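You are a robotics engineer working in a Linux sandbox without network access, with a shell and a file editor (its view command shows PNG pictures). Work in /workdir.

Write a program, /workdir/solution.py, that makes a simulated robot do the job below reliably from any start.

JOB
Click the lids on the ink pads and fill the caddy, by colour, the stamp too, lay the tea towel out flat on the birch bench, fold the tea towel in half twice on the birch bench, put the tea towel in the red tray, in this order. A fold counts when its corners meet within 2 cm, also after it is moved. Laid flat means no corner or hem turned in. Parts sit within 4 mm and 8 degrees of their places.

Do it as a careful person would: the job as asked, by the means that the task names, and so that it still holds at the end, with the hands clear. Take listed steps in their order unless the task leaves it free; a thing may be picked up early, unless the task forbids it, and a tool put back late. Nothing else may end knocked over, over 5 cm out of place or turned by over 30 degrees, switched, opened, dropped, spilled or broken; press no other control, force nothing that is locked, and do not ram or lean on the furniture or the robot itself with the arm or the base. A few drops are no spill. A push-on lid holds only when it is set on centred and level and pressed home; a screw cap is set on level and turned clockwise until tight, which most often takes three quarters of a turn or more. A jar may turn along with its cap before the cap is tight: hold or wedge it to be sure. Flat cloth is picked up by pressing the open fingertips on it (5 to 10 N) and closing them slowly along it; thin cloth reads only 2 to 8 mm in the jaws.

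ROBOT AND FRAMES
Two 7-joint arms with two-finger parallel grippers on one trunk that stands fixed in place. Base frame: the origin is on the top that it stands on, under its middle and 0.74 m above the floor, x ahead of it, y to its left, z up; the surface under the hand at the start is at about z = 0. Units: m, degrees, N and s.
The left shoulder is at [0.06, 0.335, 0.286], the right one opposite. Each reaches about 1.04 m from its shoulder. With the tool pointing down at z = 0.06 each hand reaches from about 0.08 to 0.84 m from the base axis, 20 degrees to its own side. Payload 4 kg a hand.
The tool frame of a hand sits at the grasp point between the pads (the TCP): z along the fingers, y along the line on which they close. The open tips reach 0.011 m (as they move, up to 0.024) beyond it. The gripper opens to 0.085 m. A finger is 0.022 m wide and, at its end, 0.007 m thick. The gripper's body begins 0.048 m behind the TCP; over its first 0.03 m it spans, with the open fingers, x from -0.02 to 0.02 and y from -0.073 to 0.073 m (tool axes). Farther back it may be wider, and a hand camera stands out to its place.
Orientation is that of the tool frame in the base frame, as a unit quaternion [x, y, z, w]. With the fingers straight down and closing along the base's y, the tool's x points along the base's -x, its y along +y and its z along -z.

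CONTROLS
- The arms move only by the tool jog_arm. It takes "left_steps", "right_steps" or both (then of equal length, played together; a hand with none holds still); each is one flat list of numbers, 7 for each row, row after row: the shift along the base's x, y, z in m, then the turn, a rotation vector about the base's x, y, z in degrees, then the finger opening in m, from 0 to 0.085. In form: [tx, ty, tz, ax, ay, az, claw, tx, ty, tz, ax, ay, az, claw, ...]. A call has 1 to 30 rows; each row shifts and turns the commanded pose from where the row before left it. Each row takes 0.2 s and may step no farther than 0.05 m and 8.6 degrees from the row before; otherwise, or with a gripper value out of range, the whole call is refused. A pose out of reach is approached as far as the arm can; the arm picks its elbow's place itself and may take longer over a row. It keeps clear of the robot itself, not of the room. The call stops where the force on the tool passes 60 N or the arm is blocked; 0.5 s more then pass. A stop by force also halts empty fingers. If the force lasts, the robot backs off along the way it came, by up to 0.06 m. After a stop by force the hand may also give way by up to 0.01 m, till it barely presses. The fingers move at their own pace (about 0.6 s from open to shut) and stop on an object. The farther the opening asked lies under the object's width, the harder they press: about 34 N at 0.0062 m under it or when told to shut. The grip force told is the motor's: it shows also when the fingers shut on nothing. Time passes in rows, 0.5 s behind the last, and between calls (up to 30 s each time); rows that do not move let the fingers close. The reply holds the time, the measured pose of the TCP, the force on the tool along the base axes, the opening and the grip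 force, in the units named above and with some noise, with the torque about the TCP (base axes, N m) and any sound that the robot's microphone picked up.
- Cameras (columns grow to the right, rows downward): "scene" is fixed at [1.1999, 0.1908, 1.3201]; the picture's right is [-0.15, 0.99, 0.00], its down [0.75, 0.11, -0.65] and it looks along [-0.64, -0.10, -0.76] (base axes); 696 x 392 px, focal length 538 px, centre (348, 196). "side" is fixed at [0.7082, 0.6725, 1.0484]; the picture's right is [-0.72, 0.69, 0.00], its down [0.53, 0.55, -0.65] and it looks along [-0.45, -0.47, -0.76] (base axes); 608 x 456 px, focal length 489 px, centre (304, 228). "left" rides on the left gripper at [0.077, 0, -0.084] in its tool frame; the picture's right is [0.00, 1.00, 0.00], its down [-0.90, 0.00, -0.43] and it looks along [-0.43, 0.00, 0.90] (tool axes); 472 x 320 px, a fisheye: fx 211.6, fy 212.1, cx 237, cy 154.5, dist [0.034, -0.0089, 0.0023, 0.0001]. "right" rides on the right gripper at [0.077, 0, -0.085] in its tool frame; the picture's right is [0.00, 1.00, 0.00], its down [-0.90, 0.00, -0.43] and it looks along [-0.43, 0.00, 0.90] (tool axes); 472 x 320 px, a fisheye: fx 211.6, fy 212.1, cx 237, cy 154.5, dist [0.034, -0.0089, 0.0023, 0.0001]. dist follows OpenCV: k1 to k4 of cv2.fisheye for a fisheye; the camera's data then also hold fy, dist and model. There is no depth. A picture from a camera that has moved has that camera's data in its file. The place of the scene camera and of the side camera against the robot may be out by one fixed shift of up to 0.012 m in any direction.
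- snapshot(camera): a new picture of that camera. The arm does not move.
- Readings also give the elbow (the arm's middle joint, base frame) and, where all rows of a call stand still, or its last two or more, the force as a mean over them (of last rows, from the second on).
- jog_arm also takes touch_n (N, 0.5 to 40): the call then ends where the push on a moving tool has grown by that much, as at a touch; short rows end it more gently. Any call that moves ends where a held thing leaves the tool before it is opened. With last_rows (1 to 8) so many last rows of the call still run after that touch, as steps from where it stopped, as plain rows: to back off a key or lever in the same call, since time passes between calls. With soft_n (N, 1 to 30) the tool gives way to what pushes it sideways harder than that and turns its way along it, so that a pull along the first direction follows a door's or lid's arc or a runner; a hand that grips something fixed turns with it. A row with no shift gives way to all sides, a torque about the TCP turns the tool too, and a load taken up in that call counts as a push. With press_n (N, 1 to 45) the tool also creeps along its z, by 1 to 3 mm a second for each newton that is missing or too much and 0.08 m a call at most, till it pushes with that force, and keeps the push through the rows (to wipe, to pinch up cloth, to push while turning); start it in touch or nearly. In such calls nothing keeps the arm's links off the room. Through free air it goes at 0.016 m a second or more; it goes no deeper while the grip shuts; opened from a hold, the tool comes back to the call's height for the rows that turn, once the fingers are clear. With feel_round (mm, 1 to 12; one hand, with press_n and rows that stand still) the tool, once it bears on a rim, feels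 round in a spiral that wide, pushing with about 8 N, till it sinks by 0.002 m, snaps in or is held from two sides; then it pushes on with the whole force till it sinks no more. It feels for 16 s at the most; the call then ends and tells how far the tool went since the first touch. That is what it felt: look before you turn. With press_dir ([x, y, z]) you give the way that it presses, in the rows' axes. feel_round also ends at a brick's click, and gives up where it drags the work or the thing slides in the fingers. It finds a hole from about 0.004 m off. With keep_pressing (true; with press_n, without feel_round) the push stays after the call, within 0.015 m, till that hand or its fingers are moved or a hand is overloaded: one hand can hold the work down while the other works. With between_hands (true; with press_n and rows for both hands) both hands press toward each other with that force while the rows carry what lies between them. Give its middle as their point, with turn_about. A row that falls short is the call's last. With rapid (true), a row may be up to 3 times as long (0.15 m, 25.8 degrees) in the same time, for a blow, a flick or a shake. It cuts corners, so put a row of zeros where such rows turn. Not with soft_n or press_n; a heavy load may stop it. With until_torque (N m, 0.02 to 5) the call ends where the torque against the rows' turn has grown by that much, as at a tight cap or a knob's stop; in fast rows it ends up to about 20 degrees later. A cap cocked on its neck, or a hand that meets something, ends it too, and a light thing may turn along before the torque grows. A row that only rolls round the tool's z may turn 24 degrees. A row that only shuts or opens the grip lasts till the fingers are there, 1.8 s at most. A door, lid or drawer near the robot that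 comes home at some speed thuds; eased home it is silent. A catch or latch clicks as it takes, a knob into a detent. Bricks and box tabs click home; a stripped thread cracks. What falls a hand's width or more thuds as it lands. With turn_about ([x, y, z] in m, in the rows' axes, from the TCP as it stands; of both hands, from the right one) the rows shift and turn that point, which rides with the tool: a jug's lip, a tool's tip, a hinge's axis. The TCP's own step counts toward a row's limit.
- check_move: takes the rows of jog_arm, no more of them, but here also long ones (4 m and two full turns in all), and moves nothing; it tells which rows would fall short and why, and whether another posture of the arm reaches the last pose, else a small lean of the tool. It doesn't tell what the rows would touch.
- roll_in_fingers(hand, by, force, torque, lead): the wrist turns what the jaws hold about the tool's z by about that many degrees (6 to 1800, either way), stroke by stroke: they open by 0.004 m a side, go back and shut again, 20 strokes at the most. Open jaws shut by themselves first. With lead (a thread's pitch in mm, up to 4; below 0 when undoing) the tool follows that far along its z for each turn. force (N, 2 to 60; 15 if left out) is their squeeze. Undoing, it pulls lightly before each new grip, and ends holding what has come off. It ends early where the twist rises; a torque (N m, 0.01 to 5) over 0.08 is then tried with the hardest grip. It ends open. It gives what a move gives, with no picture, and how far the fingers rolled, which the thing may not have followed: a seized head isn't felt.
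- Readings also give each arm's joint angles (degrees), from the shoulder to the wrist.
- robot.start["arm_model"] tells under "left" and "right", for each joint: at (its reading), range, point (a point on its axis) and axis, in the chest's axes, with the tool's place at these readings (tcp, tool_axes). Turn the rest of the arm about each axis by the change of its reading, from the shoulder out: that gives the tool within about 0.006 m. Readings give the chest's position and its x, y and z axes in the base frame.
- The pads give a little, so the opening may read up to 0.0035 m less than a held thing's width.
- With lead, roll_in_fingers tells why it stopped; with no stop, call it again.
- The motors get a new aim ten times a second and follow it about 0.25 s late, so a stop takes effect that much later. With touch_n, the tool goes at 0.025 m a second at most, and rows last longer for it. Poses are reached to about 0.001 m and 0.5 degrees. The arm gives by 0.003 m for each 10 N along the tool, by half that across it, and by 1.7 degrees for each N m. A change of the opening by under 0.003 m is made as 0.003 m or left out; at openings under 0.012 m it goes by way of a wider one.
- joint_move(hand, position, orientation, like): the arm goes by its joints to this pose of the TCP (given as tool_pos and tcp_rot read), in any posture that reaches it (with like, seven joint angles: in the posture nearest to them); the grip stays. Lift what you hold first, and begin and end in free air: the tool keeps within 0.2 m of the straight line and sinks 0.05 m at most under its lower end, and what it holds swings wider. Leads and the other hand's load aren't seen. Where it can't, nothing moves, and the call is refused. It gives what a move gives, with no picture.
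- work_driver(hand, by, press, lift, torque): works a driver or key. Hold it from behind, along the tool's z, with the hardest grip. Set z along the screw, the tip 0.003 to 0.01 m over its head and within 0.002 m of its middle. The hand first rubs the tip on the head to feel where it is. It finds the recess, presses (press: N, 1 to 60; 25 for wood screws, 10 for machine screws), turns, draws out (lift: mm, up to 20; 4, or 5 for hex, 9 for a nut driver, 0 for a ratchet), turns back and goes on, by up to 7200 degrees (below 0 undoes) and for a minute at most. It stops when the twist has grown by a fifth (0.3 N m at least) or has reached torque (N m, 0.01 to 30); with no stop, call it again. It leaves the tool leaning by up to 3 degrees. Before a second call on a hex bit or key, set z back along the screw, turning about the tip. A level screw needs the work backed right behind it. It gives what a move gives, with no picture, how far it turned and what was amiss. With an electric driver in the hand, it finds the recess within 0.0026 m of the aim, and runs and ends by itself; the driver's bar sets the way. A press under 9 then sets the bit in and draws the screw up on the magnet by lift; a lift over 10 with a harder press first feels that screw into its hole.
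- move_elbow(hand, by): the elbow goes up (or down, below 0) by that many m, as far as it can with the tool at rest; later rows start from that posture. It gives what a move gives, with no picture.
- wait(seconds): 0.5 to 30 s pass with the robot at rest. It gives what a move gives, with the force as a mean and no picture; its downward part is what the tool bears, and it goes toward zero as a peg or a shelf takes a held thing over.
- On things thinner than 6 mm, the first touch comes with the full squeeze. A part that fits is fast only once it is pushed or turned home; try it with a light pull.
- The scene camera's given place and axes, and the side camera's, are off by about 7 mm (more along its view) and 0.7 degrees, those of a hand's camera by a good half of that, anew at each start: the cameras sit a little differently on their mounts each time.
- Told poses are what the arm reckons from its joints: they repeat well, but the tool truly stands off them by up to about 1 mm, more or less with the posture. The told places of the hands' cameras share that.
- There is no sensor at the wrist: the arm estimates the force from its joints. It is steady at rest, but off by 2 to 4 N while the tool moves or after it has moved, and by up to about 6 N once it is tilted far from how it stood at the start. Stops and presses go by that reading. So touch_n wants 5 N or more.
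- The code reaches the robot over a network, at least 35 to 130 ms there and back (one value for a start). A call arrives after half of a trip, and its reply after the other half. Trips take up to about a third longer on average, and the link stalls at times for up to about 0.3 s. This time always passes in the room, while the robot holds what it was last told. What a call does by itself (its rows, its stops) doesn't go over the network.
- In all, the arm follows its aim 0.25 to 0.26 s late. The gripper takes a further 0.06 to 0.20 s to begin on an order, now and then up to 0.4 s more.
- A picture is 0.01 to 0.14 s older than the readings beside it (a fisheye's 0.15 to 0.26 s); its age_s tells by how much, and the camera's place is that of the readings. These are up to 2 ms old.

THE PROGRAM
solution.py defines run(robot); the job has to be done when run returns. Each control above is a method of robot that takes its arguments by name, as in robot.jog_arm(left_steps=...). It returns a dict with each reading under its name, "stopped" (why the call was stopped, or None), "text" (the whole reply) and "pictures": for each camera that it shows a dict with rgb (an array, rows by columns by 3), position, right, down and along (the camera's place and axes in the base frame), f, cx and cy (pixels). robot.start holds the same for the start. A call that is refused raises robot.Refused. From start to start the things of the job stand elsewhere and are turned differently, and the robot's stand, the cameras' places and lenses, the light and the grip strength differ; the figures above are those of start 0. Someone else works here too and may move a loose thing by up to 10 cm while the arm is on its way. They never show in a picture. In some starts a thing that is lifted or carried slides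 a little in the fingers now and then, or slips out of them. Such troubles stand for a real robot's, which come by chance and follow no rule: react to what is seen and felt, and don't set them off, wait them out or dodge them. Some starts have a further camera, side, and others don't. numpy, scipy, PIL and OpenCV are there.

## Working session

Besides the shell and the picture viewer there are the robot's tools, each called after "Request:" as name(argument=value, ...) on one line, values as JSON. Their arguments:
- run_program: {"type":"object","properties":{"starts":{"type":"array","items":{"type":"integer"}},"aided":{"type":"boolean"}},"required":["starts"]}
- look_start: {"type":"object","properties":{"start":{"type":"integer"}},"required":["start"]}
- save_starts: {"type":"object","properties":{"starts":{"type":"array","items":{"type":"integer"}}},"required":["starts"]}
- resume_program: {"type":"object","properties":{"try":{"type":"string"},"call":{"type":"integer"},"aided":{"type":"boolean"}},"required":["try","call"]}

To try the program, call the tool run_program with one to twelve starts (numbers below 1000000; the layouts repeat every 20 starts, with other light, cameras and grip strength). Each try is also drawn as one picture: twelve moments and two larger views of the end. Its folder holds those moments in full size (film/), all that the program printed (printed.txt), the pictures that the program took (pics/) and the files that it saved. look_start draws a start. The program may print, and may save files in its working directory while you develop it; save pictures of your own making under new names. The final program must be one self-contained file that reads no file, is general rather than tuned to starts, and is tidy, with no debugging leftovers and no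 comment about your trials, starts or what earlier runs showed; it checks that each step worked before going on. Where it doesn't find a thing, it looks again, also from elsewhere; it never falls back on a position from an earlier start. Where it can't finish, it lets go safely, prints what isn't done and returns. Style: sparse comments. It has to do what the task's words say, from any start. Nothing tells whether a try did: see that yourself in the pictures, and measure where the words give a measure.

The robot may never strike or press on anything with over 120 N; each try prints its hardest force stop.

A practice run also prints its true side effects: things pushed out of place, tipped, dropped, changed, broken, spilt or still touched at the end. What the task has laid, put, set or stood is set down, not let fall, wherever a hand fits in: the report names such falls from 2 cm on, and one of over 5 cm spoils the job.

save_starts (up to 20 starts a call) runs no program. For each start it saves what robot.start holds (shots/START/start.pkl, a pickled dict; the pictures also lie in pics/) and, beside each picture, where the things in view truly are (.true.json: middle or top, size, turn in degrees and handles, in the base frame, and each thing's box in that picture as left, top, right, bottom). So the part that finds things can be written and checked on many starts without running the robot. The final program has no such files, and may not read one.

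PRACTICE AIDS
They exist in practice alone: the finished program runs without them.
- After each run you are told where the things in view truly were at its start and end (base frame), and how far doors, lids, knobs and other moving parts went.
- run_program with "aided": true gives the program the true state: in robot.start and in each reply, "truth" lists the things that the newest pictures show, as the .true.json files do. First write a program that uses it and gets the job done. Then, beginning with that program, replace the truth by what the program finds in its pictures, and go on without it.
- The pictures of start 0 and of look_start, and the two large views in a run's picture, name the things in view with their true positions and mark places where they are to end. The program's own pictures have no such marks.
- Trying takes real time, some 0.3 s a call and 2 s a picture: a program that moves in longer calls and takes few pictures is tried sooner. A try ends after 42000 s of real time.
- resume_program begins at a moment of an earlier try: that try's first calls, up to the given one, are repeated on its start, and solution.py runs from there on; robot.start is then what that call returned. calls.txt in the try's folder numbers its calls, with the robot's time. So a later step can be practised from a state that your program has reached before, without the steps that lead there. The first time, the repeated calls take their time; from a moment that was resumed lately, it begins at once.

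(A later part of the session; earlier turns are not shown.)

View /workdir/tmp/a.png

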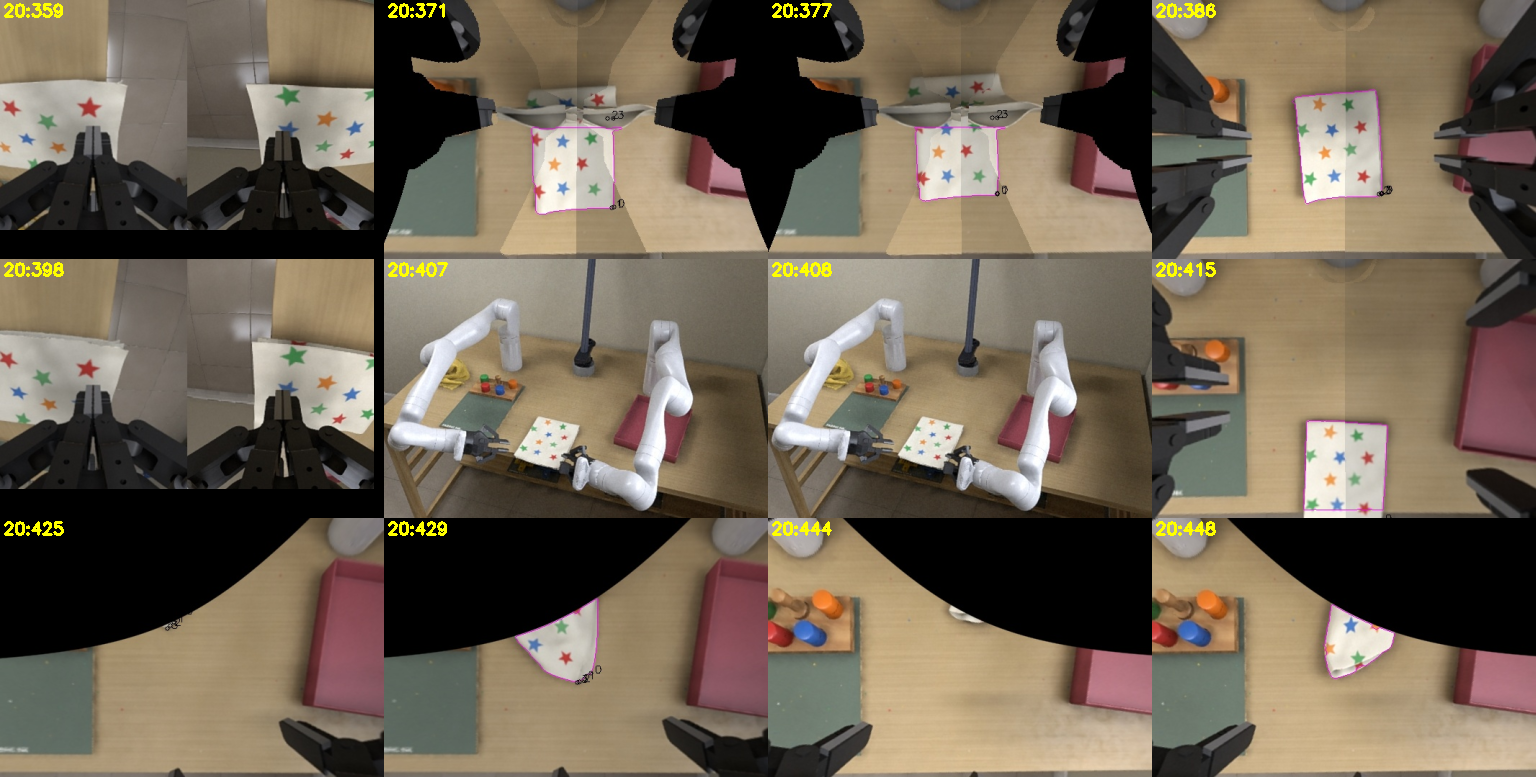

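```bash
cd /workdir && ls && wc -l src/*.py && cat src/f_towel.py
```

```text
__pycache__
b.sh
ba.sh
br.sh
bt.sh
dev
exp
pics
runs
shots
solution.py
src
start0
tmp
  325 src/a_core.py
  262 src/b_sight.py
  118 src/c_bench.py
  335 src/d_ink.py
  118 src/e_cloth.py
  428 src/f_towel.py
   26 src/g_run.py
 1612 total


# ---------------------------------------------------------------- handling the towel

OVERHANG = 0.027            # with more, the lowest layer droops
SLANT = 50                  # of the fingers against the towel's length, in a grip by the faces
BITE = 0.024
LAYER = 0.0009              # the least that the jaws read for each layer
ROLL = 0.0025               # the half that lands on top slides out by twice this


def abreast(hand, span, yaw, lean, turn, xy, height, pitch, curl=0.0):
    """The pose of one of two hands that mirror each other; curl stands the left one up, away from the wall."""
    curl *= hand == "left"
    rotation = turned(UP * (turn + curl)) * turned([0, pitch - curl / 4, 0]) * down(SIDE[hand] * yaw, lean - curl)
    return tip_pose(xy + heading(turn + 90) * SIDE[hand] * span / 2, height, rotation)


class TowelJob:
    def __init__(self, arms, bench):
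        if bench.edge is None or bench.tray is None:
            raise Trouble("the bench's edge or the red tray is not in sight")
        self.arms, self.bench = arms, bench
        self.holding = set()
        self.tried = []

    def spot(self, back, aside=0.0):
        """So far from the bench's front edge and from the middle of the bare lane."""
        low, high = self.bench.lane()
        spare = max((high - low - TOWEL[1]) / 2 - 0.03, 0.0)
        return np.array([self.bench.edge - 0.01 - back, np.clip(0.0, (low + high) / 2 - spare, (low + high) / 2 + spare) + aside])

    # Looking

    def see(self, *stations, z=0.003):
        views = []
        for poses in stations:
            self.arms.go({h: [pose] for h, pose in poses.items()}, settle=1)
            views += [self.arms.look(h) for h in poses]
        return cloth_on_bench(self.bench, views, z)

    def overview(self, *centres, height=0.38, z=0.003):
        return self.see(*[{h: lens_pose(centre + [0, SIDE[h] * 0.1], height, down(SIDE[h] * 90, 12)) for h in HANDS}
                          for centre in centres or [self.spot(0.235)]], z=z)

    def close_look(self, aside=0.0):
        self.arms.claw = dict.fromkeys(HANDS, 0.0)
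        return self.overview(self.spot(0.34, aside), self.spot(0.1, aside), height=0.23)

    def find_edge(self):
        arms = self.arms
        arms.claw = dict.fromkeys(HANDS, OPEN)
        arms.go({h: [lens_pose(self.spot(0.06, SIDE[h] * 0.12), 0.3, down(SIDE[h] * 20, 20))] for h in HANDS}, settle=1)
        self.bench.sharpen_edge([arms.look(h) for h in HANDS])

    def find_tray(self):
        """Take the tray's place anew; returns the view of it."""
        self.arms.claw["left"] = OPEN
        for height in (0.33, 0.42, 0.5):
            above = lens_pose(self.bench.tray.centre + [0.02, 0], height, down(0, 10))
            self.arms.go({"left": [above], "right": [self.aside("right")]}, settle=1)
            view, before = self.arms.look("left"), self.bench.tray
            if self.bench.see_tray("left", view) and norm(self.bench.tray.centre - before.centre) < 0.02:
                return view
        raise Trouble("the red tray is not in sight")

    def corner_height(self, cloth):
        """Of the far left corner, which ends on top; a look from the right shifts it by that much."""
        outward = unit(cloth.box.axes.sum(0))
        tip = cloth.tip(outward)
        return self.see({"right": lens_pose(tip - [0.07, 0.3], 0.23, down(0, 10))}, z=0.0).tip(outward, tip)[1] - tip[1]

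    def aside(self, hand):
        return tip_pose(self.spot(0.13, SIDE[hand] * 0.38), 0.22, down(SIDE[hand] * 45))

    # Handling

    def carry(self, paths, **options):
        """Move, and notice if the cloth has left a hand."""
        reply = self.arms.go(paths, **options)
        lost = {h for h in self.holding if self.arms.gap(h) < 0.0007}
        self.holding -= lost
        if lost:
            raise Trouble("the tea towel is not in the fingers")
        goals = {h: p + (self.arms.rot(h) if r is None else r).apply(UP * TIP) for h, (*_, (p, r)) in paths.items()}
        if "touch_n" not in options and (reply["stopped"] or any(norm(self.tips(h) - goals[h]) > 0.025 for h in paths)):
            raise Trouble("a hand did not get to its place")

    def sweep(self, stops, span, yaw, lean=0.0, turn=0.0, **options):
        self.carry({h: [abreast(h, span, yaw, lean, turn, *stop) for stop in stops] for h in HANDS}, **options)

    def pinch(self, grips, top=0.006):
        """grips: hand -> spot, rotation, opening."""
        arms = self.arms
        for hand, (_, _, opening) in grips.items():
            arms.claw[hand] = opening
        for height, speed in ((top + 0.065, 0.22), (top, 0.08)):
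            self.carry({h: [tip_pose(spot, height, rotation)] for h, (spot, rotation, _) in grips.items()}, speed=speed)
        arms.rows({h: [np.r_[np.zeros(6), arms.claw[h]]] * 5 + [np.zeros(7)] * 2 for h in grips}, press_n=7)
        arms.claw.update(dict.fromkeys(grips, 0.0))
        if any(arms.now[h + "_grasp_force"] < 15 for h in grips):
            arms.wait(0.5)
        self.holding |= set(grips)
        self.carry({h: [(arms.aim[h][0] + UP * 0.03, None)] for h in grips})

    def pinch_tips(self, cloth, tips, depth):
        grips = {}
        for hand, tip in tips.items():
            spot, inward, opening = cloth.straddle(tip, depth)
            way = -1 if abs(wrist_roll(hand, at(spot, TIP), down(bearing(-inward)))) < 155 else 1
            grips[hand] = spot, down(bearing(way * inward)), opening
        self.pinch(grips)

    def release(self, hands, opening=0.04, away=(0.0, 0.0)):
        self.arms.grip(hands, opening)
        self.holding -= set(hands)
        self.arms.follow({h: [(self.arms.aim[h][0] + at(away, z), None) for z in (0.02, 0.07)] for h in hands}, speed=0.12)

    def tips(self, hand):
        return self.arms.pos(hand) + self.arms.rot(hand).apply(UP * TIP)

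    def span(self):
        return norm(self.tips("left") - self.tips("right"))

    def stretch(self, most):
        """Draw the hands apart till the cloth between them is taut."""
        step = unit(self.tips("left") - self.tips("right")) * (most - self.span()) / 2
        self.carry({h: [(self.arms.aim[h][0] + SIDE[h] * step, None)] for h in HANDS}, touch_n=5, speed=0.025)
        return self.span()

    def put_down(self):
        """Get both hands up and free, with the towel on the bench."""
        arms, hands = self.arms, sorted(self.holding)
        arms.go({h: [(arms.aim[h][0] + UP * max(0.0, 0.14 - self.tips(h)[2]), None)] for h in HANDS}, speed=0.12)
        if hands:
            half = np.clip(self.span() / 2, 0.055, 0.09) * (len(hands) - 1)
            arms.go({h: [tip_pose(self.spot(0.22, SIDE[h] * half), z, down(SIDE[h] * 90, 40)) if h in hands else self.aside(h)
                         for z in (0.4, 0.05)] for h in HANDS}, speed=0.18)
            self.release(hands)

    # Spreading

    def take_from_tray(self):
        points, tray = cloth_in_tray(self.bench, self.find_tray()).points, self.bench.tray
        points = points[tray.depth(points) > 0.05]
        if len(points) < 300:
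            raise Trouble("the tea towel is not in the tray")
        self.pinch({"left": (points.mean(0), down(bearing(tray.axes[1])), 0.05)}, 0.02)
        self.carry({"left": [tip_pose(self.spot(0.17, 0.17), 0.42, down(120))]})
        return "left"

    def take_heap(self):
        with contextlib.suppress(Trouble):
            return self.take_from_tray()
        cloth = self.overview()

        def merit(tip):
            room = [-Box(corners).depth(tip) for corners, _ in self.bench.obstacles()]
            room += [norm(tip - SHOULDER[h][:2]) - 0.2 for h in HANDS] + [norm(tip - p) for p in self.tried[-2:]]
            room = min(*room, self.bench.edge + 0.01 - tip[0], tip[0] - 0.08, 0.04)
            return 3 * room + 0.1 * norm(tip - cloth.points.mean(0)) - np.sqrt(len(cloth.near(tip, 0.07)) * cloth.cell)

        tip = max((cloth.tip(heading(angle)) for angle in range(0, 360, 20)), key=merit)
        self.tried.append(tip)
        hand = "left" if tip[1] > 0.04 else "right"
        if norm(tip - SHOULDER[hand][:2]) < 0.29:
            hand = OTHER[hand]
        self.arms.go({OTHER[hand]: [self.aside(OTHER[hand])]})
        self.pinch_tips(cloth, {hand: tip}, 0.022)
        return hand

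    def lowest_tip(self, holder, trail):
        """Let the towel hang and trail its lowest tip on the bench."""
        taker, side = OTHER[holder], SIDE[holder]
        path = [tip_pose(self.spot(back, side * y), z, down(side * 150)) for back, y, z in trail]
        self.arms.claw[taker] = OPEN
        self.carry({holder: path[:2], taker: [self.aside(taker)] * 2})
        self.carry({holder: path[2:]}, speed=0.2)
        tip = self.spot(0.13, -side * 0.04)
        for height in (0.3, 0.26, 0.26):
            above = np.array([max(tip[0], self.spot(0.17)[0]), tip[1]])
            cloth = self.see({taker: lens_pose(above, height, down(-side * 25, 18))})
            tip = cloth.tip(heading(-side * 25))
            if cloth.shows(tip) and norm(tip - above) < 0.1:
                break
        if norm(tip - self.tips(holder)[:2]) < 0.16:
            raise Trouble("the tea towel's lowest tip does not show")
        return cloth, {taker: tip}

    def take_lowest(self, holder):
        try:
            found = self.lowest_tip(holder, [(0.2, 0.0, 0.4), (0.055, -0.07, 0.545), (0.27, 0.03, 0.33), (0.415, 0.1, 0.16)])
        except Trouble:
            if not self.holding:
                raise
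            found = self.lowest_tip(holder, [(0.3, 0.05, 0.33), (0.1, -0.06, 0.33), (0.28, 0.03, 0.13), (0.39, 0.09, 0.04)])
        self.pinch_tips(*found, 0.019)

    def take_diagonal(self):
        """Hand over hand, till the hands hold opposite corners."""
        for turn in range(9):
            try:
                holder = next(iter(self.holding), None) or self.take_heap()
                taker = OTHER[holder]
                self.take_lowest(holder)
                span = min(self.span(), 0.4)
                self.sweep([(self.spot(0.2), 0.22, 0)], span, 90, turn=SIDE[holder] * 35)
                self.sweep([(self.spot(0.15, 0.03), 0.3, 0)], span, 90)
                if self.stretch(0.525) > 0.5 - 0.006 * turn:
                    return
                self.carry({h: [tip_pose(self.spot(back, SIDE[h] * y), z, down(SIDE[h] * 120))]
                            for h, back, y, z in ((taker, 0.17, 0.04, 0.36), (holder, 0.25, 0.16, 0.2))})
                self.release([holder], 0.06, [0, SIDE[holder] * 0.04])
            except Trouble as trouble:
                print(f"Trying again: {trouble}.")
                if len(self.holding) > 1 or turn % 2:
                    self.put_down()
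        raise Trouble("two opposite corners of the tea towel were not found")

    def take_short_hem(self):
        """Trail the two hanging corners; the one that sticks out most ends the short hem of the nearer hand."""
        span = self.span() - 0.012
        self.sweep([(self.spot(0.35), 0.27, 0)], span, 90)
        self.sweep([(self.spot(0.16), 0.11, 10), (self.spot(0.065), 0.075, 20)], span, 90, 30, settle=1)
        tip = cloth_on_bench(self.bench, [self.arms.look(h) for h in HANDS]).tip(heading(180))
        kept, free = sorted(HANDS, key=lambda h: norm(self.tips(h)[:2] - tip))
        self.carry({free: [tip_pose(self.spot(0.08, SIDE[free] * 0.2), 0.05, down(SIDE[free] * 90))],
                    kept: [tip_pose(self.tips(kept)[:2] - [0.01, 0], 0.06, down(SIDE[kept] * 90))]})
        self.release([free], 0.06)
        for depth in (0.016, 0.022):
            self.arms.claw[free] = OPEN
            cloth = self.see({free: lens_pose(tip, 0.27, down(SIDE[free] * 170, 15))})
            tip = cloth.tip(heading(180), tip)
            with contextlib.suppress(Trouble):
                return self.pinch_tips(cloth, {free: tip}, depth)
        raise Trouble("the tea towel's next corner is not in the fingers")

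    def lay_out(self):
        """Held by a short hem: let it hang and draw it in over the bench's edge."""
        self.sweep([(self.spot(0.17), 0.22, 0), (self.spot(0.13), 0.44, 0)], 0.22, 135)
        span = self.stretch(TOWEL[1] + 0.005)
        if not -0.11 < span - TOWEL[1] < 0.0:
            raise Trouble("the hands do not hold a short hem")
        self.sweep([(self.spot(back), z, pitch) for back, z, pitch in (
            (-0.045, 0.43, -20), (-0.045, 0.31, -10), (0.255, 0.06, 0), (0.43, 0.016, 15))], span - 0.006, 135)
        self.release(HANDS)
        return self.overview()

    def hang_over_edge(self, span):
        self.sweep([(self.spot(back), z, 0) for back, z in ((0.14, 0.45), (-0.045, 0.45), (-0.045, 0.31))], span, 90, SLANT - 5, speed=0.18)

    def turn_over(self, cloth):
        """Pinched corners stay creased: lay it out again by the faces of its far corners, and stroke those flat."""
        span, _ = self.take_far_end(cloth, 1)
        self.hang_over_edge(span)
        self.carry({h: [abreast(h, span, 70, 25, 0, self.spot(0.255), 0.07, 0), abreast(h, span, 45, 0, 0, self.spot(0.41), 0.02, 15)]
                    for h in HANDS})
        self.arms.grip(HANDS, 0.02)
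        self.holding = set()
        self.carry({h: [abreast(h, span + wider, 45, 0, 0, self.spot(back), z, 15) for back, wider, z in (
            (0.42, 0.02, 0.007), (0.442, 0.07, 0.007), (0.43, 0.07, 0.07))] for h in HANDS}, speed=0.08)
        return self.overview()

    def stroke(self, hand, corner, outward):
        """The path of shut fingertips that skim outward over a corner."""
        yaw = min((bearing(outward) + k for k in (0, 90, 180, 270)), key=lambda y: abs(wrap(y - SIDE[hand] * 120)))
        ground = max(self.bench.ground(corner + outward * along, 0.015) for along in (-0.05, -0.02, 0.008))
        path = []
        for along, z in ((-0.055, 0.05), (-0.05, 0.004), (0.008, 0.0035), (0.008, 0.05)):
            rotation = eased(hand, *tip_pose(corner + outward * along, z, down(yaw)))[1]
            path.append(tip_pose(corner + outward * along, ground + z + np.abs(rotation.as_matrix()[2, :2]) @ [0.011, 0.007], rotation))
        return path

    def smooth(self, cloth):
        """Brush down the corners that stand up or curl in."""
        if cloth.area < 0.65 * TOWEL.prod() or np.any(2 * cloth.box.half > TOWEL + 0.06) or abs(bearing(cloth.box.axes[0])) > 25:
            raise Trouble("the tea towel does not lie open")
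        self.arms.claw = dict.fromkeys(HANDS, 0.0)
        for way in (1, -1):
            paths = {h: self.stroke(h, cloth.corner([way, SIDE[h]])[0], unit([way, SIDE[h]] @ cloth.box.axes)) for h in HANDS}
            self.carry({h: path[:1] for h, path in paths.items()})
            self.carry({h: path[1:] for h, path in paths.items()}, speed=0.07)
        return self.close_look()

    def spread(self):
        self.take_diagonal()
        self.take_short_hem()
        cloth = self.smooth(self.lay_out())
        for allowance in (0.0, 0.001, 0.002, 0.003, 0.003):
            sides, missing = cloth.shape()
            short = np.repeat(TOWEL, 2) - sides
            flat = cloth.area > 0.975 * TOWEL.prod() and missing < 0.005 + allowance and short.max() < 0.009 + allowance
            if flat and self.corner_height(cloth) < 0.01 + allowance:
                return cloth
            if short[2:].min() > 0.016:
                raise Trouble("a long hem of the tea towel is turned in")
            cloth = self.smooth(self.turn_over(cloth))
        raise Trouble("the tea towel does not lie flat")

    # Folding

    def check_fold(self, cloth, size, allowance):
        """Layers that miss each other make the outline too large or notch its corners."""
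        sides, missing = cloth.shape()
        excess = sides - np.repeat(size, 2)
        if np.any(excess > np.repeat(allowance, 2)) or excess.min() < -0.02 or missing > 0.011 or cloth.area < 0.92 * size.prod():
            raise Trouble("the corners of the tea towel do not meet")
        return cloth

    def fold_once(self, cloth):
        """Lift it by the middles of the short hems, so that the halves hang together, and lay it on its side."""
        corners = np.array([cloth.corner(q)[0] for q in QUADRANTS])
        near, far = (pair.mean(0) + cloth.box.axes[1] * ROLL for pair in (corners[2:], corners[:2]))
        self.pinch({"left": (cloth.inside(near, far, 0.014), down(bearing(near - far)), 0.045),
                    "right": (cloth.inside(far, near, 0.014), down(bearing(far - near)), 0.045)})
        span, drop = self.span(), TOWEL[1] / 2
        self.carry({h: [(self.arms.aim[h][0] + UP * drop, None)] for h in HANDS}, speed=0.15)
        self.sweep([(self.spot(0.235, y), z, 0) for y, z in (
            (0.16, drop), (0.11, drop - 0.035), (0.04, drop - 0.055), (-0.04, 0.4 * drop), (-0.1, 0.012))], span, 90, turn=90, speed=0.13)
        self.release(HANDS, 0.025, [0, -0.035])
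        return self.check_fold(self.close_look(-0.025), TOWEL / [1, 2], [0.016, 0.006])

    def slide_out(self, cloth):
        """Press on the far end and slide it a little over the bench's edge; tells the y of its corners."""
        arms = self.arms
        left, right = (cloth.corner(q)[0] for q in QUADRANTS[:2])
        middle, width, turn = (left + right) / 2, norm(left - right), bearing(left - right) - 90
        if width < 0.14 or abs(turn) > 35 or middle[0] < self.bench.edge - 0.22:
            raise Trouble("the tea towel's far end does not face the bench's edge")
        low, high = self.bench.lane()
        span = width - 2 * max(0.018, low + 0.018 - right[1], left[1] - high + 0.03)
        goal = np.array([self.bench.edge + OVERHANG - 0.04, min(middle[1], high - 0.04 - width / 2)])
        arms.claw = dict.fromkeys(HANDS, 0.0)
        self.sweep([(middle - heading(turn) * 0.04, z, 0) for z in (0.06, 0.012)], span, 270, -12, turn)
        steps = {h: (goal + [0, SIDE[h] * span / 2] - self.tips(h)[:2]) / 14 for h in HANDS}
        arms.rows({h: [np.zeros(7)] * 4 + [np.r_[steps[h], np.zeros(5)]] * 14 for h in HANDS}, press_n=5)
        self.carry({h: [(arms.aim[h][0] + UP * 0.06, None)] for h in HANDS})
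        return {h: goal[1] + SIDE[h] * width / 2 for h in HANDS}

    def take_far_end(self, cloth, layers):
        """Clamp both far corners by their faces; tells the span and how much cloth lies beyond the fingertips."""
        arms, sides = self.arms, self.slide_out(cloth)

        def pose(hand, x, y, z, gap=OPEN):
            rotation = turned([0, 52, 0]) * down(SIDE[hand] * 90, SLANT)
            lower_tip = rotation.apply([0, -SIDE[hand] * gap / 2, finger_reach(gap)])
            return np.array([self.bench.edge + x, sides[hand] + SIDE[hand] * (y - BITE), z]) - lower_tip, rotation

        arms.claw = dict.fromkeys(HANDS, OPEN)
        self.carry({h: [pose(h, 0.028, 0.05, 0.05)] for h in HANDS})
        self.carry({h: [pose(h, 0.025, 0.05, -0.036), pose(h, 0.012, 0.04, -0.036)] for h in HANDS}, speed=0.1)
        for out in (0.012, 0.015, 0.019):
            self.carry({h: [pose(h, out, 0, -0.036)] for h in HANDS}, speed=0.08, settle=1)
            if not arms.follow({h: [pose(h, out, 0, 0.007)] for h in HANDS}, touch_n=8, speed=0.025)["stopped"]:
                break
        else:
            self.carry({h: [pose(h, 0.06, 0.05, z) for z in (-0.036, 0.1)] for h in HANDS}, speed=0.1)
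            raise Trouble("the fingers do not get past the bench's edge")
        gaps = np.linspace(OPEN, 0, 8)
        ways = {h: np.diff([pose(h, out, 0, 0.007, gap)[0] for gap in [*gaps, 0, 0, 0]], axis=0) for h in HANDS}
        arms.rows({h: [np.r_[step, 0, 0, 0, gap] for step, gap in zip(ways[h], [*gaps, 0, 0])] for h in HANDS})
        arms.claw = dict.fromkeys(HANDS, 0.0)
        self.holding = set(HANDS)
        if not all(layers * LAYER <= arms.gap(h) < 0.014 for h in HANDS):
            self.slip_off()
            raise Trouble("not all layers of the tea towel are in the fingers")
        span, start = self.span(), (self.tips("left") + self.tips("right"))[:2] / 2
        self.sweep([(start - [0.05, 0], 0.14, 30), (start - [0.1, 0], 0.27, 10)], span, 90, SLANT, speed=0.15)
        log([(arms.gap(h), arms.now[h + "_grasp_force"]) for h in HANDS])
        if min(map(arms.gap, HANDS)) < layers * LAYER:
            raise Trouble("a layer of the tea towel has slipped out of the fingers")
        return span, OVERHANG - out

    def slip_off(self):
        """Draw the fingers out of a grip by the faces."""
        arms = self.arms
        arms.grip(HANDS, max(map(arms.gap, HANDS)) + 0.012)
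        self.holding = set()
        arms.go({h: [(arms.aim[h][0] - arms.rot(h).apply(UP * back) + UP * z, None) for back, z in ((0.037, 0.0), (0.05, 0.04))]
                 for h in HANDS}, speed=0.08)

    def fold_again(self, cloth):
        """Hang it by the far end, draw the lower half in over the edge and bring the held end back onto the other."""
        span, free = self.take_far_end(cloth, 2)
        for allowance in (0.0, 0.002, 0.004):
            self.hang_over_edge(span)
            self.sweep([(self.spot(back), z, 0) for back, z in ((0.335, 0.27), (0.32, 0.2), (0.275, 0.13))],
                       span, 90, SLANT - 5, speed=0.18, settle=1)
            lower = cloth_on_bench(self.bench, [self.arms.look(h) for h in HANDS], 0.004, self.tips("left")[0] + 0.02)
            (left, notch), (right, _) = map(lower.corner, QUADRANTS[:2])
            log('  LOWER', left, right, norm(left - right), notch)
            if abs(norm(left - right) - TOWEL[1] / 2) < 0.006 + allowance and notch < 0.006 + allowance and left[0] < self.bench.edge - 0.015:
                break
        else:
            raise Trouble("the layers of the tea towel have shifted")
        turn = bearing(left - right) - 90
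        goal = (left + right) / 2 - heading(turn) * (free + 0.001) + heading(turn + 90) * 0.005
        self.sweep([(goal - heading(turn) * 0.03, 0.07, 35), (goal, 0.026, 45)], span, 90, SLANT, turn, speed=0.08)
        self.slip_off()
        return self.check_fold(self.overview(goal - [0.09, 0], height=0.26, z=0.006), TOWEL / 2, [0.009, 0.012])

    def put_in_tray(self, cloth):
        tray, length = self.bench.tray, TOWEL[0] / 2
        (span, _), turn = self.take_far_end(cloth, 4), 0.85 * bearing(tray.axes[0])
        self.sweep([(tray.centre + heading(turn) * x, *rest) for x, *rest in (
            (-0.11, length + 0.06, 0, 10), (-0.115, length + 0.005, 0, 10), (-0.05, 0.8 * length, 15, 12),
            (0.035, 0.5 * length, 35, 25), (0.072, 0.06, 40, 35))], span, 90, SLANT - 5, turn, speed=0.15)
        self.slip_off()
        cloth = cloth_in_tray(self.bench, self.find_tray())
        excess = np.sort(2 * cloth.box.half)[::-1] - TOWEL / 2
        log('TRAY', excess * 1000, cloth.corner(QUADRANTS[0])[1] * 1000, cloth.area / TOWEL.prod(), self.bench.tray.depth(cloth.line).min())
        if np.any(np.abs(excess) > [0.013, 0.015]) or cloth.corner(QUADRANTS[0])[1] > 0.012 or self.bench.tray.depth(cloth.line).min() < 0.002:
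            raise Trouble("the tea towel does not lie folded in the tray")

    # The job

    def run(self):
        self.find_edge()
        for _ in range(8):
            try:
                folded = self.fold_again(self.fold_once(self.spread()))
                self.find_tray()
                self.put_in_tray(folded)
                return
            except Trouble as trouble:
                print(f"Starting on the tea towel again: {trouble}.")
                self.put_down()
        raise Trouble("the tea towel would not stay folded")
```

```bash
cd /workdir && cat src/g_run.py src/a_core.py; cat b.sh ba.sh br.sh
```

```text
# ---------------------------------------------------------------- the whole job

def run(robot):
    arms, job = Arms(robot), None
    undone = "the caddy is not filled and the tea towel is not spread, folded or in the tray"
    try:
        bench = Bench(arms)
        ink = job = InkJob(arms, bench)
        ink.calibrate()
        ink.find_wells()
        ink.run()
        undone = "the tea towel is not folded in the tray"
        job = TowelJob(arms, bench)
        job.run()
        undone, job = "the caddy is no longer full", ink
        bench.park(OTHER[ink.hand])
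        ink.run()
        bench.park(ink.hand)
        print("The caddy is filled and the tea towel lies folded in the tray.")
    except Exception as trouble:
        print(f"Not done: {undone} ({trouble}).")
        if job is not None:
            with contextlib.suppress(Trouble):
                job.put_down()
"""Caps the ink pads, fills the caddy, then spreads, folds and trays the tea towel."""
import contextlib
import itertools

import cv2
import numpy as np
from scipy import ndimage, optimize
from scipy.spatial.transform import Rotation as Rot

HANDS = ("left", "right")
SIDE = {"left": 1.0, "right": -1.0}
OTHER = {"left": "right", "right": "left"}
OPEN = 0.085
UP = np.array([0.0, 0.0, 1.0])
SHOULDER = {h: np.array([0.06, 0.335 * SIDE[h], 0.286]) for h in HANDS}
WRIST = 0.31                # from the wrist's centre to the TCP
ARM_SPAN = (0.262, 0.72)    # from the shoulder to the wrist's centre
UPPER_ARM, FOREARM = 0.42, 0.314
WRIST_BEND = 112
TIP = 0.0235                # from the TCP to the shut fingertips
LENS = np.array([0.077, 0.0, -0.085])


class Trouble(Exception):
    """A step did not work."""


# ---------------------------------------------------------------- geometry

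def norm(v):
    return float(np.linalg.norm(v))


def unit(v):
    return np.asarray(v, float) / max(norm(v), 1e-9)


def at(xy, z):
    return np.array([xy[0], xy[1], z], float)


def heading(deg):
    return np.array([np.cos(np.radians(deg)), np.sin(np.radians(deg))])


def bearing(v):
    return float(np.degrees(np.arctan2(v[1], v[0])))


def wrap(deg, period=360.0):
    return (deg + period / 2) % period - period / 2


def down(yaw=0.0, lean=0.0):
    """Fingers down; a positive lean swings the tips toward the camera's side."""
    return Rot.from_euler("ZY", [yaw, 180.0 + lean], degrees=True)


def turned(rotvec):
    return Rot.from_rotvec(rotvec, degrees=True)


def finger_reach(gap):
    return float(np.interp(gap, [0.02, 0.037, 0.055, 0.065, 0.085], [TIP, 0.0225, 0.0194, 0.0172, 0.0106]))


def arm_vector(hand, position, rotation):
    return position - rotation.apply(UP * WRIST) - SHOULDER[hand]


def yaw_and_tilt(rotation):
    back = -rotation.apply(UP)
    tilt = unit(np.cross(UP, back)) * np.degrees(np.arccos(np.clip(back[2], -1, 1)))
    return bearing(-(turned(-tilt) * rotation).apply([1, 0, 0])), tilt


def wrist_roll(hand, position, rotation):
    """How far the last joint is from the middle of its range."""
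    return wrap(yaw_and_tilt(rotation)[0] - bearing(arm_vector(hand, position, rotation)) - SIDE[hand] * 167)


def overreach(hand, position, rotation):
    """1 if the wrist is too far from the shoulder or bent too much, -1 if too near or almost straight, else 0."""
    arm = arm_vector(hand, position, rotation)
    span, out = norm(arm), unit(arm)
    if not ARM_SPAN[0] < span < ARM_SPAN[1]:
        return np.sign(span - 0.5)
    up, along = unit(UP - out * out[2]), (UPPER_ARM ** 2 - FOREARM ** 2 + span ** 2) / (2 * span)
    forearm = unit(arm - out * along - up * np.sqrt(UPPER_ARM ** 2 - along ** 2))
    if forearm @ rotation.apply(UP) < np.cos(np.radians(WRIST_BEND)):
        return 1
    return -int(np.cross(forearm, rotation.apply(UP)) @ np.cross(up, out) < 0.2)


def reachable(hand, position, rotation):
    return not overreach(hand, position, rotation) and abs(wrist_roll(hand, position, rotation)) < 160


def eased(hand, position, rotation):
    """The pose, tilted about the fingertips as far as the arm needs to reach it."""
    tip = position + rotation.apply(UP * TIP)
    for _ in range(60):
        way = overreach(hand, position, rotation)
        if not way:
            break
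        rotation = turned(way * unit(np.cross(rotation.apply(UP), arm_vector(hand, position, rotation)))) * rotation
        position = tip - rotation.apply(UP * TIP)
    return position, rotation


def tip_pose(xy, height, rotation):
    return at(xy, height) - rotation.apply(UP * TIP), rotation


def lens_pose(xy, height, rotation):
    return at(xy, height) - rotation.apply(LENS), rotation


class View:
    """A picture with its camera model."""

    def __init__(self, pic, mount=np.zeros(6)):
        self.rgb = np.asarray(pic["rgb"], np.float32)
        self.told = np.array([pic[k] for k in ("position", "right", "down", "along")], float)
        self.f = np.array([pic["f"], pic.get("fy", pic["f"])], float)
        self.c = np.array([pic["cx"], pic["cy"]], float) - 0.5
        self.fisheye = pic.get("model") == "fisheye"
        self.dist = np.array(pic["dist"], float)[:4] if self.fisheye else np.zeros(4)
        self.clear = np.ones(self.rgb.shape[:2], bool)
        self.hand = None
        self.remount(mount)

    def remount(self, mount):
        self.pos = self.told[0] + mount[:3] @ self.told[1:]
        self.axes = Rot.from_rotvec(mount[3:]).as_matrix() @ self.told[1:]

    def _bend(self, t):
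        k, s = self.dist, t * t
        return t * (1 + s * (k[0] + s * (k[1] + s * (k[2] + s * k[3]))))

    def project(self, points):
        q = (np.asarray(points, float) - self.pos) @ self.axes.T
        if not self.fisheye:
            return q[..., :2] / np.maximum(q[..., 2:], 1e-3) * self.f + self.c
        r = np.maximum(np.hypot(q[..., 0], q[..., 1]), 1e-9)
        scale = self._bend(np.arctan2(r, q[..., 2])) / r
        return q[..., :2] * scale[..., None] * self.f + self.c

    def rays(self, pixels):
        m = (np.asarray(pixels, float) - self.c) / self.f
        r = np.maximum(np.linalg.norm(m, axis=-1, keepdims=True), 1e-9)
        t = r if self.fisheye else np.arctan(r)
        for _ in range(6 if self.fisheye else 0):
            t = t * r / self._bend(t)
        return np.concatenate([m / r * np.sin(t), np.cos(t)], -1) @ self.axes

    def on_plane(self, pixels, z):
        d = self.rays(pixels)
        return self.pos + d * (z - self.pos[2]) / np.minimum(d[..., 2:], -1e-3)

    def hide_robot(self, hand, readings):
        """Mask the rim of the lens, this hand's fingers, the trunk and the arms."""
        self.hand = hand
        rays = self.rays(np.dstack(np.indices(self.clear.shape)[::-1]))
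        hidden = (rays @ self.axes[2] < 0.48).astype(np.uint8)
        balls = [(UP * z, 0.06) for z in np.arange(0.0, 0.5, 0.05)]
        for h in HANDS:
            tcp, rot = np.array(readings[h + "_tool_pos"]), Rot.from_quat(readings[h + "_tcp_rot"])
            gap = readings[h + "_finger_gap"]
            y, z = gap / 2, finger_reach(gap)
            frames = [(0.011, y, y + 0.008, z), (0.012, y, y + 0.016, z - 0.034),
                      (0.016, y - 0.002, y + 0.031, z - 0.042), (0.021, 0.005, 0.075, -0.075), (0.021, 0.005, 0.075, -0.11)]
            blocks = [[(i * x, s * w, d) for x, *ys, d in pair for w in ys for i in (-1, 1)]
                      for pair in zip(frames, frames[1:]) for s in (-1, 1)]
            blocks.append(list(itertools.product((-0.036, 0.036), (-0.04, 0.04), (-0.066, -0.11))))
            for block in blocks:
                corners = tcp + rot.apply(block)
                if h == hand or np.all((corners - self.pos) @ self.axes[2] > 0):
                    cv2.fillConvexPoly(hidden, cv2.convexHull(np.int32(self.project(corners) + 0.5)), 1)
            balls += [(at(SHOULDER[h], z), 0.08) for z in np.arange(0.0, 0.35, 0.05)]
            if h != hand:
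                wrist, elbow = tcp - rot.apply(UP * WRIST), np.array(readings[h + "_elbow"])
                balls += [(tcp - rot.apply(UP * d), 0.03 + 0.2 * d) for d in np.linspace(0.09, WRIST, 7)]
                balls += [(tcp + rot.apply(LENS - UP * 0.015), 0.04)]
                balls += [(p, 0.085) for p in np.linspace(wrist, elbow, 8)]
        for centre, radius in balls:
            distance = max(norm(centre - self.pos), radius * 1.05)
            hidden[rays @ unit(centre - self.pos) > np.sqrt(1 - (radius / distance) ** 2)] = 1
        self.clear = cv2.dilate(hidden, np.ones((7, 7))) == 0


# ---------------------------------------------------------------- the robot

class Arms:
    """Absolute moves and pictures on top of the robot's relative rows."""

    def __init__(self, robot):
        self.robot = robot
        self.now = dict(robot.start)
        self.aim = {h: (self.pos(h), self.rot(h)) for h in HANDS}
        self.snaps = 0
        self.mount = {h: np.zeros(6) for h in HANDS}
        self.claw = {h: 0.0 if self.now[h + "_grasp_force"] > 5 else min(OPEN, self.gap(h)) for h in HANDS}

    def pos(self, hand):
        return np.array(self.now[hand + "_tool_pos"], float)

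    def rot(self, hand):
        return Rot.from_quat(self.now[hand + "_tcp_rot"])

    def gap(self, hand):
        return float(self.now[hand + "_finger_gap"])

    def force(self, hand):
        return np.array(self.now[hand + "_ft_force"], float)

    def call(self, name, **args):
        try:
            reply = getattr(self.robot, name)(**args)
        except self.robot.Refused as refusal:
            raise Trouble(f"the robot refused {name}: {refusal}") from refusal
        self.now.update(reply)
        self.snaps += sum("heard" in line and "snap" in line for line in reply["text"].splitlines())
        return reply

    def look(self, hand):
        view = View(self.call("snapshot", camera=hand)["pictures"][hand], self.mount[hand])
        view.hide_robot(hand, self.now)
        return view

    def wait(self, seconds):
        return self.call("wait", seconds=seconds)

    def rows(self, rows, **options):
        count = len(next(iter(rows.values())))
        for i in range(0, count, 30):
            steps = {h + "_steps": [float(x) for x in np.ravel(r[i:i + 30])] for h, r in rows.items()}
            reply = self.call("jog_arm", **steps, **options)
            for h, r in rows.items():
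                self._track(h, r[i:i + 30], bool(reply["stopped"]) or "press_n" in options)
            if reply["stopped"]:
                break
        return reply

    def _track(self, hand, rows, lost):
        """Follow the commanded pose, which the next rows start from."""
        p, r = self.aim[hand]
        for row in rows:
            p, r = p + row[:3], Rot.from_rotvec(row[3:6], degrees=True) * r
        miss, turn = self.pos(hand) - p, (self.rot(hand) * r.inv()).as_rotvec()
        resting = norm(rows[-1][:3]) < 0.006 and norm(rows[-1][3:6]) < 1.5
        trust = float(lost or norm(self.force(hand)) < 7 and (resting or norm(miss) > 0.005))
        self.aim[hand] = (p + trust * miss, Rot.from_rotvec(trust * turn) * r)

    def follow(self, paths, speed=0.22, spin=40.0, settle=0, **options):
        """paths: hand -> list of (position, rotation or None); the hands pass them together."""
        rows = {h: [] for h in paths}
        last = {h: self.aim[h] for h in paths}
        for poses in zip(*paths.values()):
            legs = {}
            for h, (p, r) in zip(paths, poses):
                r = last[h][1] if r is None else r
                legs[h] = np.r_[p - last[h][0], (r * last[h][1].inv()).as_rotvec(degrees=True)]
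                last[h] = (np.asarray(p, float), r)
            seconds = max(max(norm(d[:3]) / speed, norm(d[3:]) / spin) for d in legs.values())
            n = max(1, int(np.ceil(seconds / 0.2)))
            for h, d in legs.items():
                rows[h] += [np.r_[d / n, self.claw[h]]] * n
        return self.rows({h: r + [np.r_[np.zeros(6), self.claw[h]]] * settle for h, r in rows.items()}, **options)

    def go(self, paths, **options):
        """Like follow, but within the arms' reach and turning the way round that the wrists allow."""
        fine = {}
        for h, poses in paths.items():
            fine[h], (p0, r0) = [], self.aim[h]
            roll = -SIDE[h] * self.now[h + "_joint angles"][6]
            roll += wrap(wrist_roll(h, p0, r0) - roll)
            for p1, r1 in poses:
                p1, r1 = eased(h, np.asarray(p1, float), r0 if r1 is None else r1)
                (yaw0, tilt0), (yaw1, tilt1) = yaw_and_tilt(r0), yaw_and_tilt(r1)
                swing = wrist_roll(h, p1, r1) - roll
                swing += wrap(yaw1 - yaw0 - swing)
                fine[h] += [eased(h, p0 + (p1 - p0) * s, turned(tilt0 + (tilt1 - tilt0) * s) * down(yaw0 + swing * s))
                            for s in (1 / 3, 2 / 3, 1.0)]
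                p0, r0, roll = p1, r1, wrist_roll(h, p1, r1)
        reply = self.follow(fine, **options)
        for h in paths:
            self.raise_elbow(h)
            self.unwind(h)
        return reply

    def unwind(self, hand):
        """With the upper arm upright, joints 1 and 3 drift against each other; undo that while the hand is free."""
        like = list(self.now[hand + "_joint angles"])
        free = self.gap(hand) < self.claw[hand] * 1.05 + 0.0006 and self.pos(hand)[2] > 0.18
        if free and abs(like[2]) > (55 if abs(like[1]) < 15 else 95):
            like[:3] = wrap(like[0] - like[2]), like[1] * np.cos(np.radians(like[2])), 0
            with contextlib.suppress(Trouble):
                self.call("joint_move", hand=hand, position=self.pos(hand).tolist(),
                          orientation=self.rot(hand).as_quat().tolist(), like=[float(a) for a in like])
                self.aim[hand] = self.pos(hand), self.rot(hand)

    def raise_elbow(self, hand):
        """Turns of the wrist swing the elbow aside, toward the other arm too; put it back on top."""
        arm = unit(arm_vector(hand, self.pos(hand), self.rot(hand)))
        inward, elbow = SIDE[hand] * unit(np.cross(arm, UP)), self.now[hand + "_elbow"] - SHOULDER[hand]
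        aside, above = elbow @ inward, elbow @ unit(UP - arm * arm[2])
        if aside > 0.07 or aside < -0.2:
            with contextlib.suppress(Trouble):
                self.call("move_elbow", hand=hand, by=float(np.clip(np.hypot(aside, above) - above, 0.02, 0.3)))

    def move(self, hand, position, rotation=None, **options):
        return self.follow({hand: [(np.asarray(position, float), rotation)]}, **options)

    def shift(self, hand, delta, **options):
        return self.move(hand, self.aim[hand][0] + delta, **options)

    def grip(self, hands, opening, steps=1, hold=0, **options):
        rows = {}
        for h in [hands] if isinstance(hands, str) else hands:
            ramp = np.linspace(min(OPEN, max(self.gap(h), 0.0)), opening, steps + 1)[1:]
            rows[h] = [np.r_[np.zeros(6), g] for g in list(ramp) + [opening] * hold]
            self.claw[h] = opening
        return self.rows(rows, **options)

#!/bin/bash
cd /workdir; cat "$@" > solution.py; python3 -m py_compile solution.py
#!/bin/bash
cd /workdir; ./b.sh src/*.py exp/dbg.py exp/dbg_ink.py exp/dbg_towel.py exp/r_all.py "$@"
#!/bin/bash
# br.sh RUN CALL script
cd /workdir; (echo; echo "CALL=$2"; grep -m1 ^STATE runs/$1/log.txt | sed 's/^STATE /STATE=/') > tmp/state.py; ./bt.sh exp/res.py tmp/state.py $3
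```

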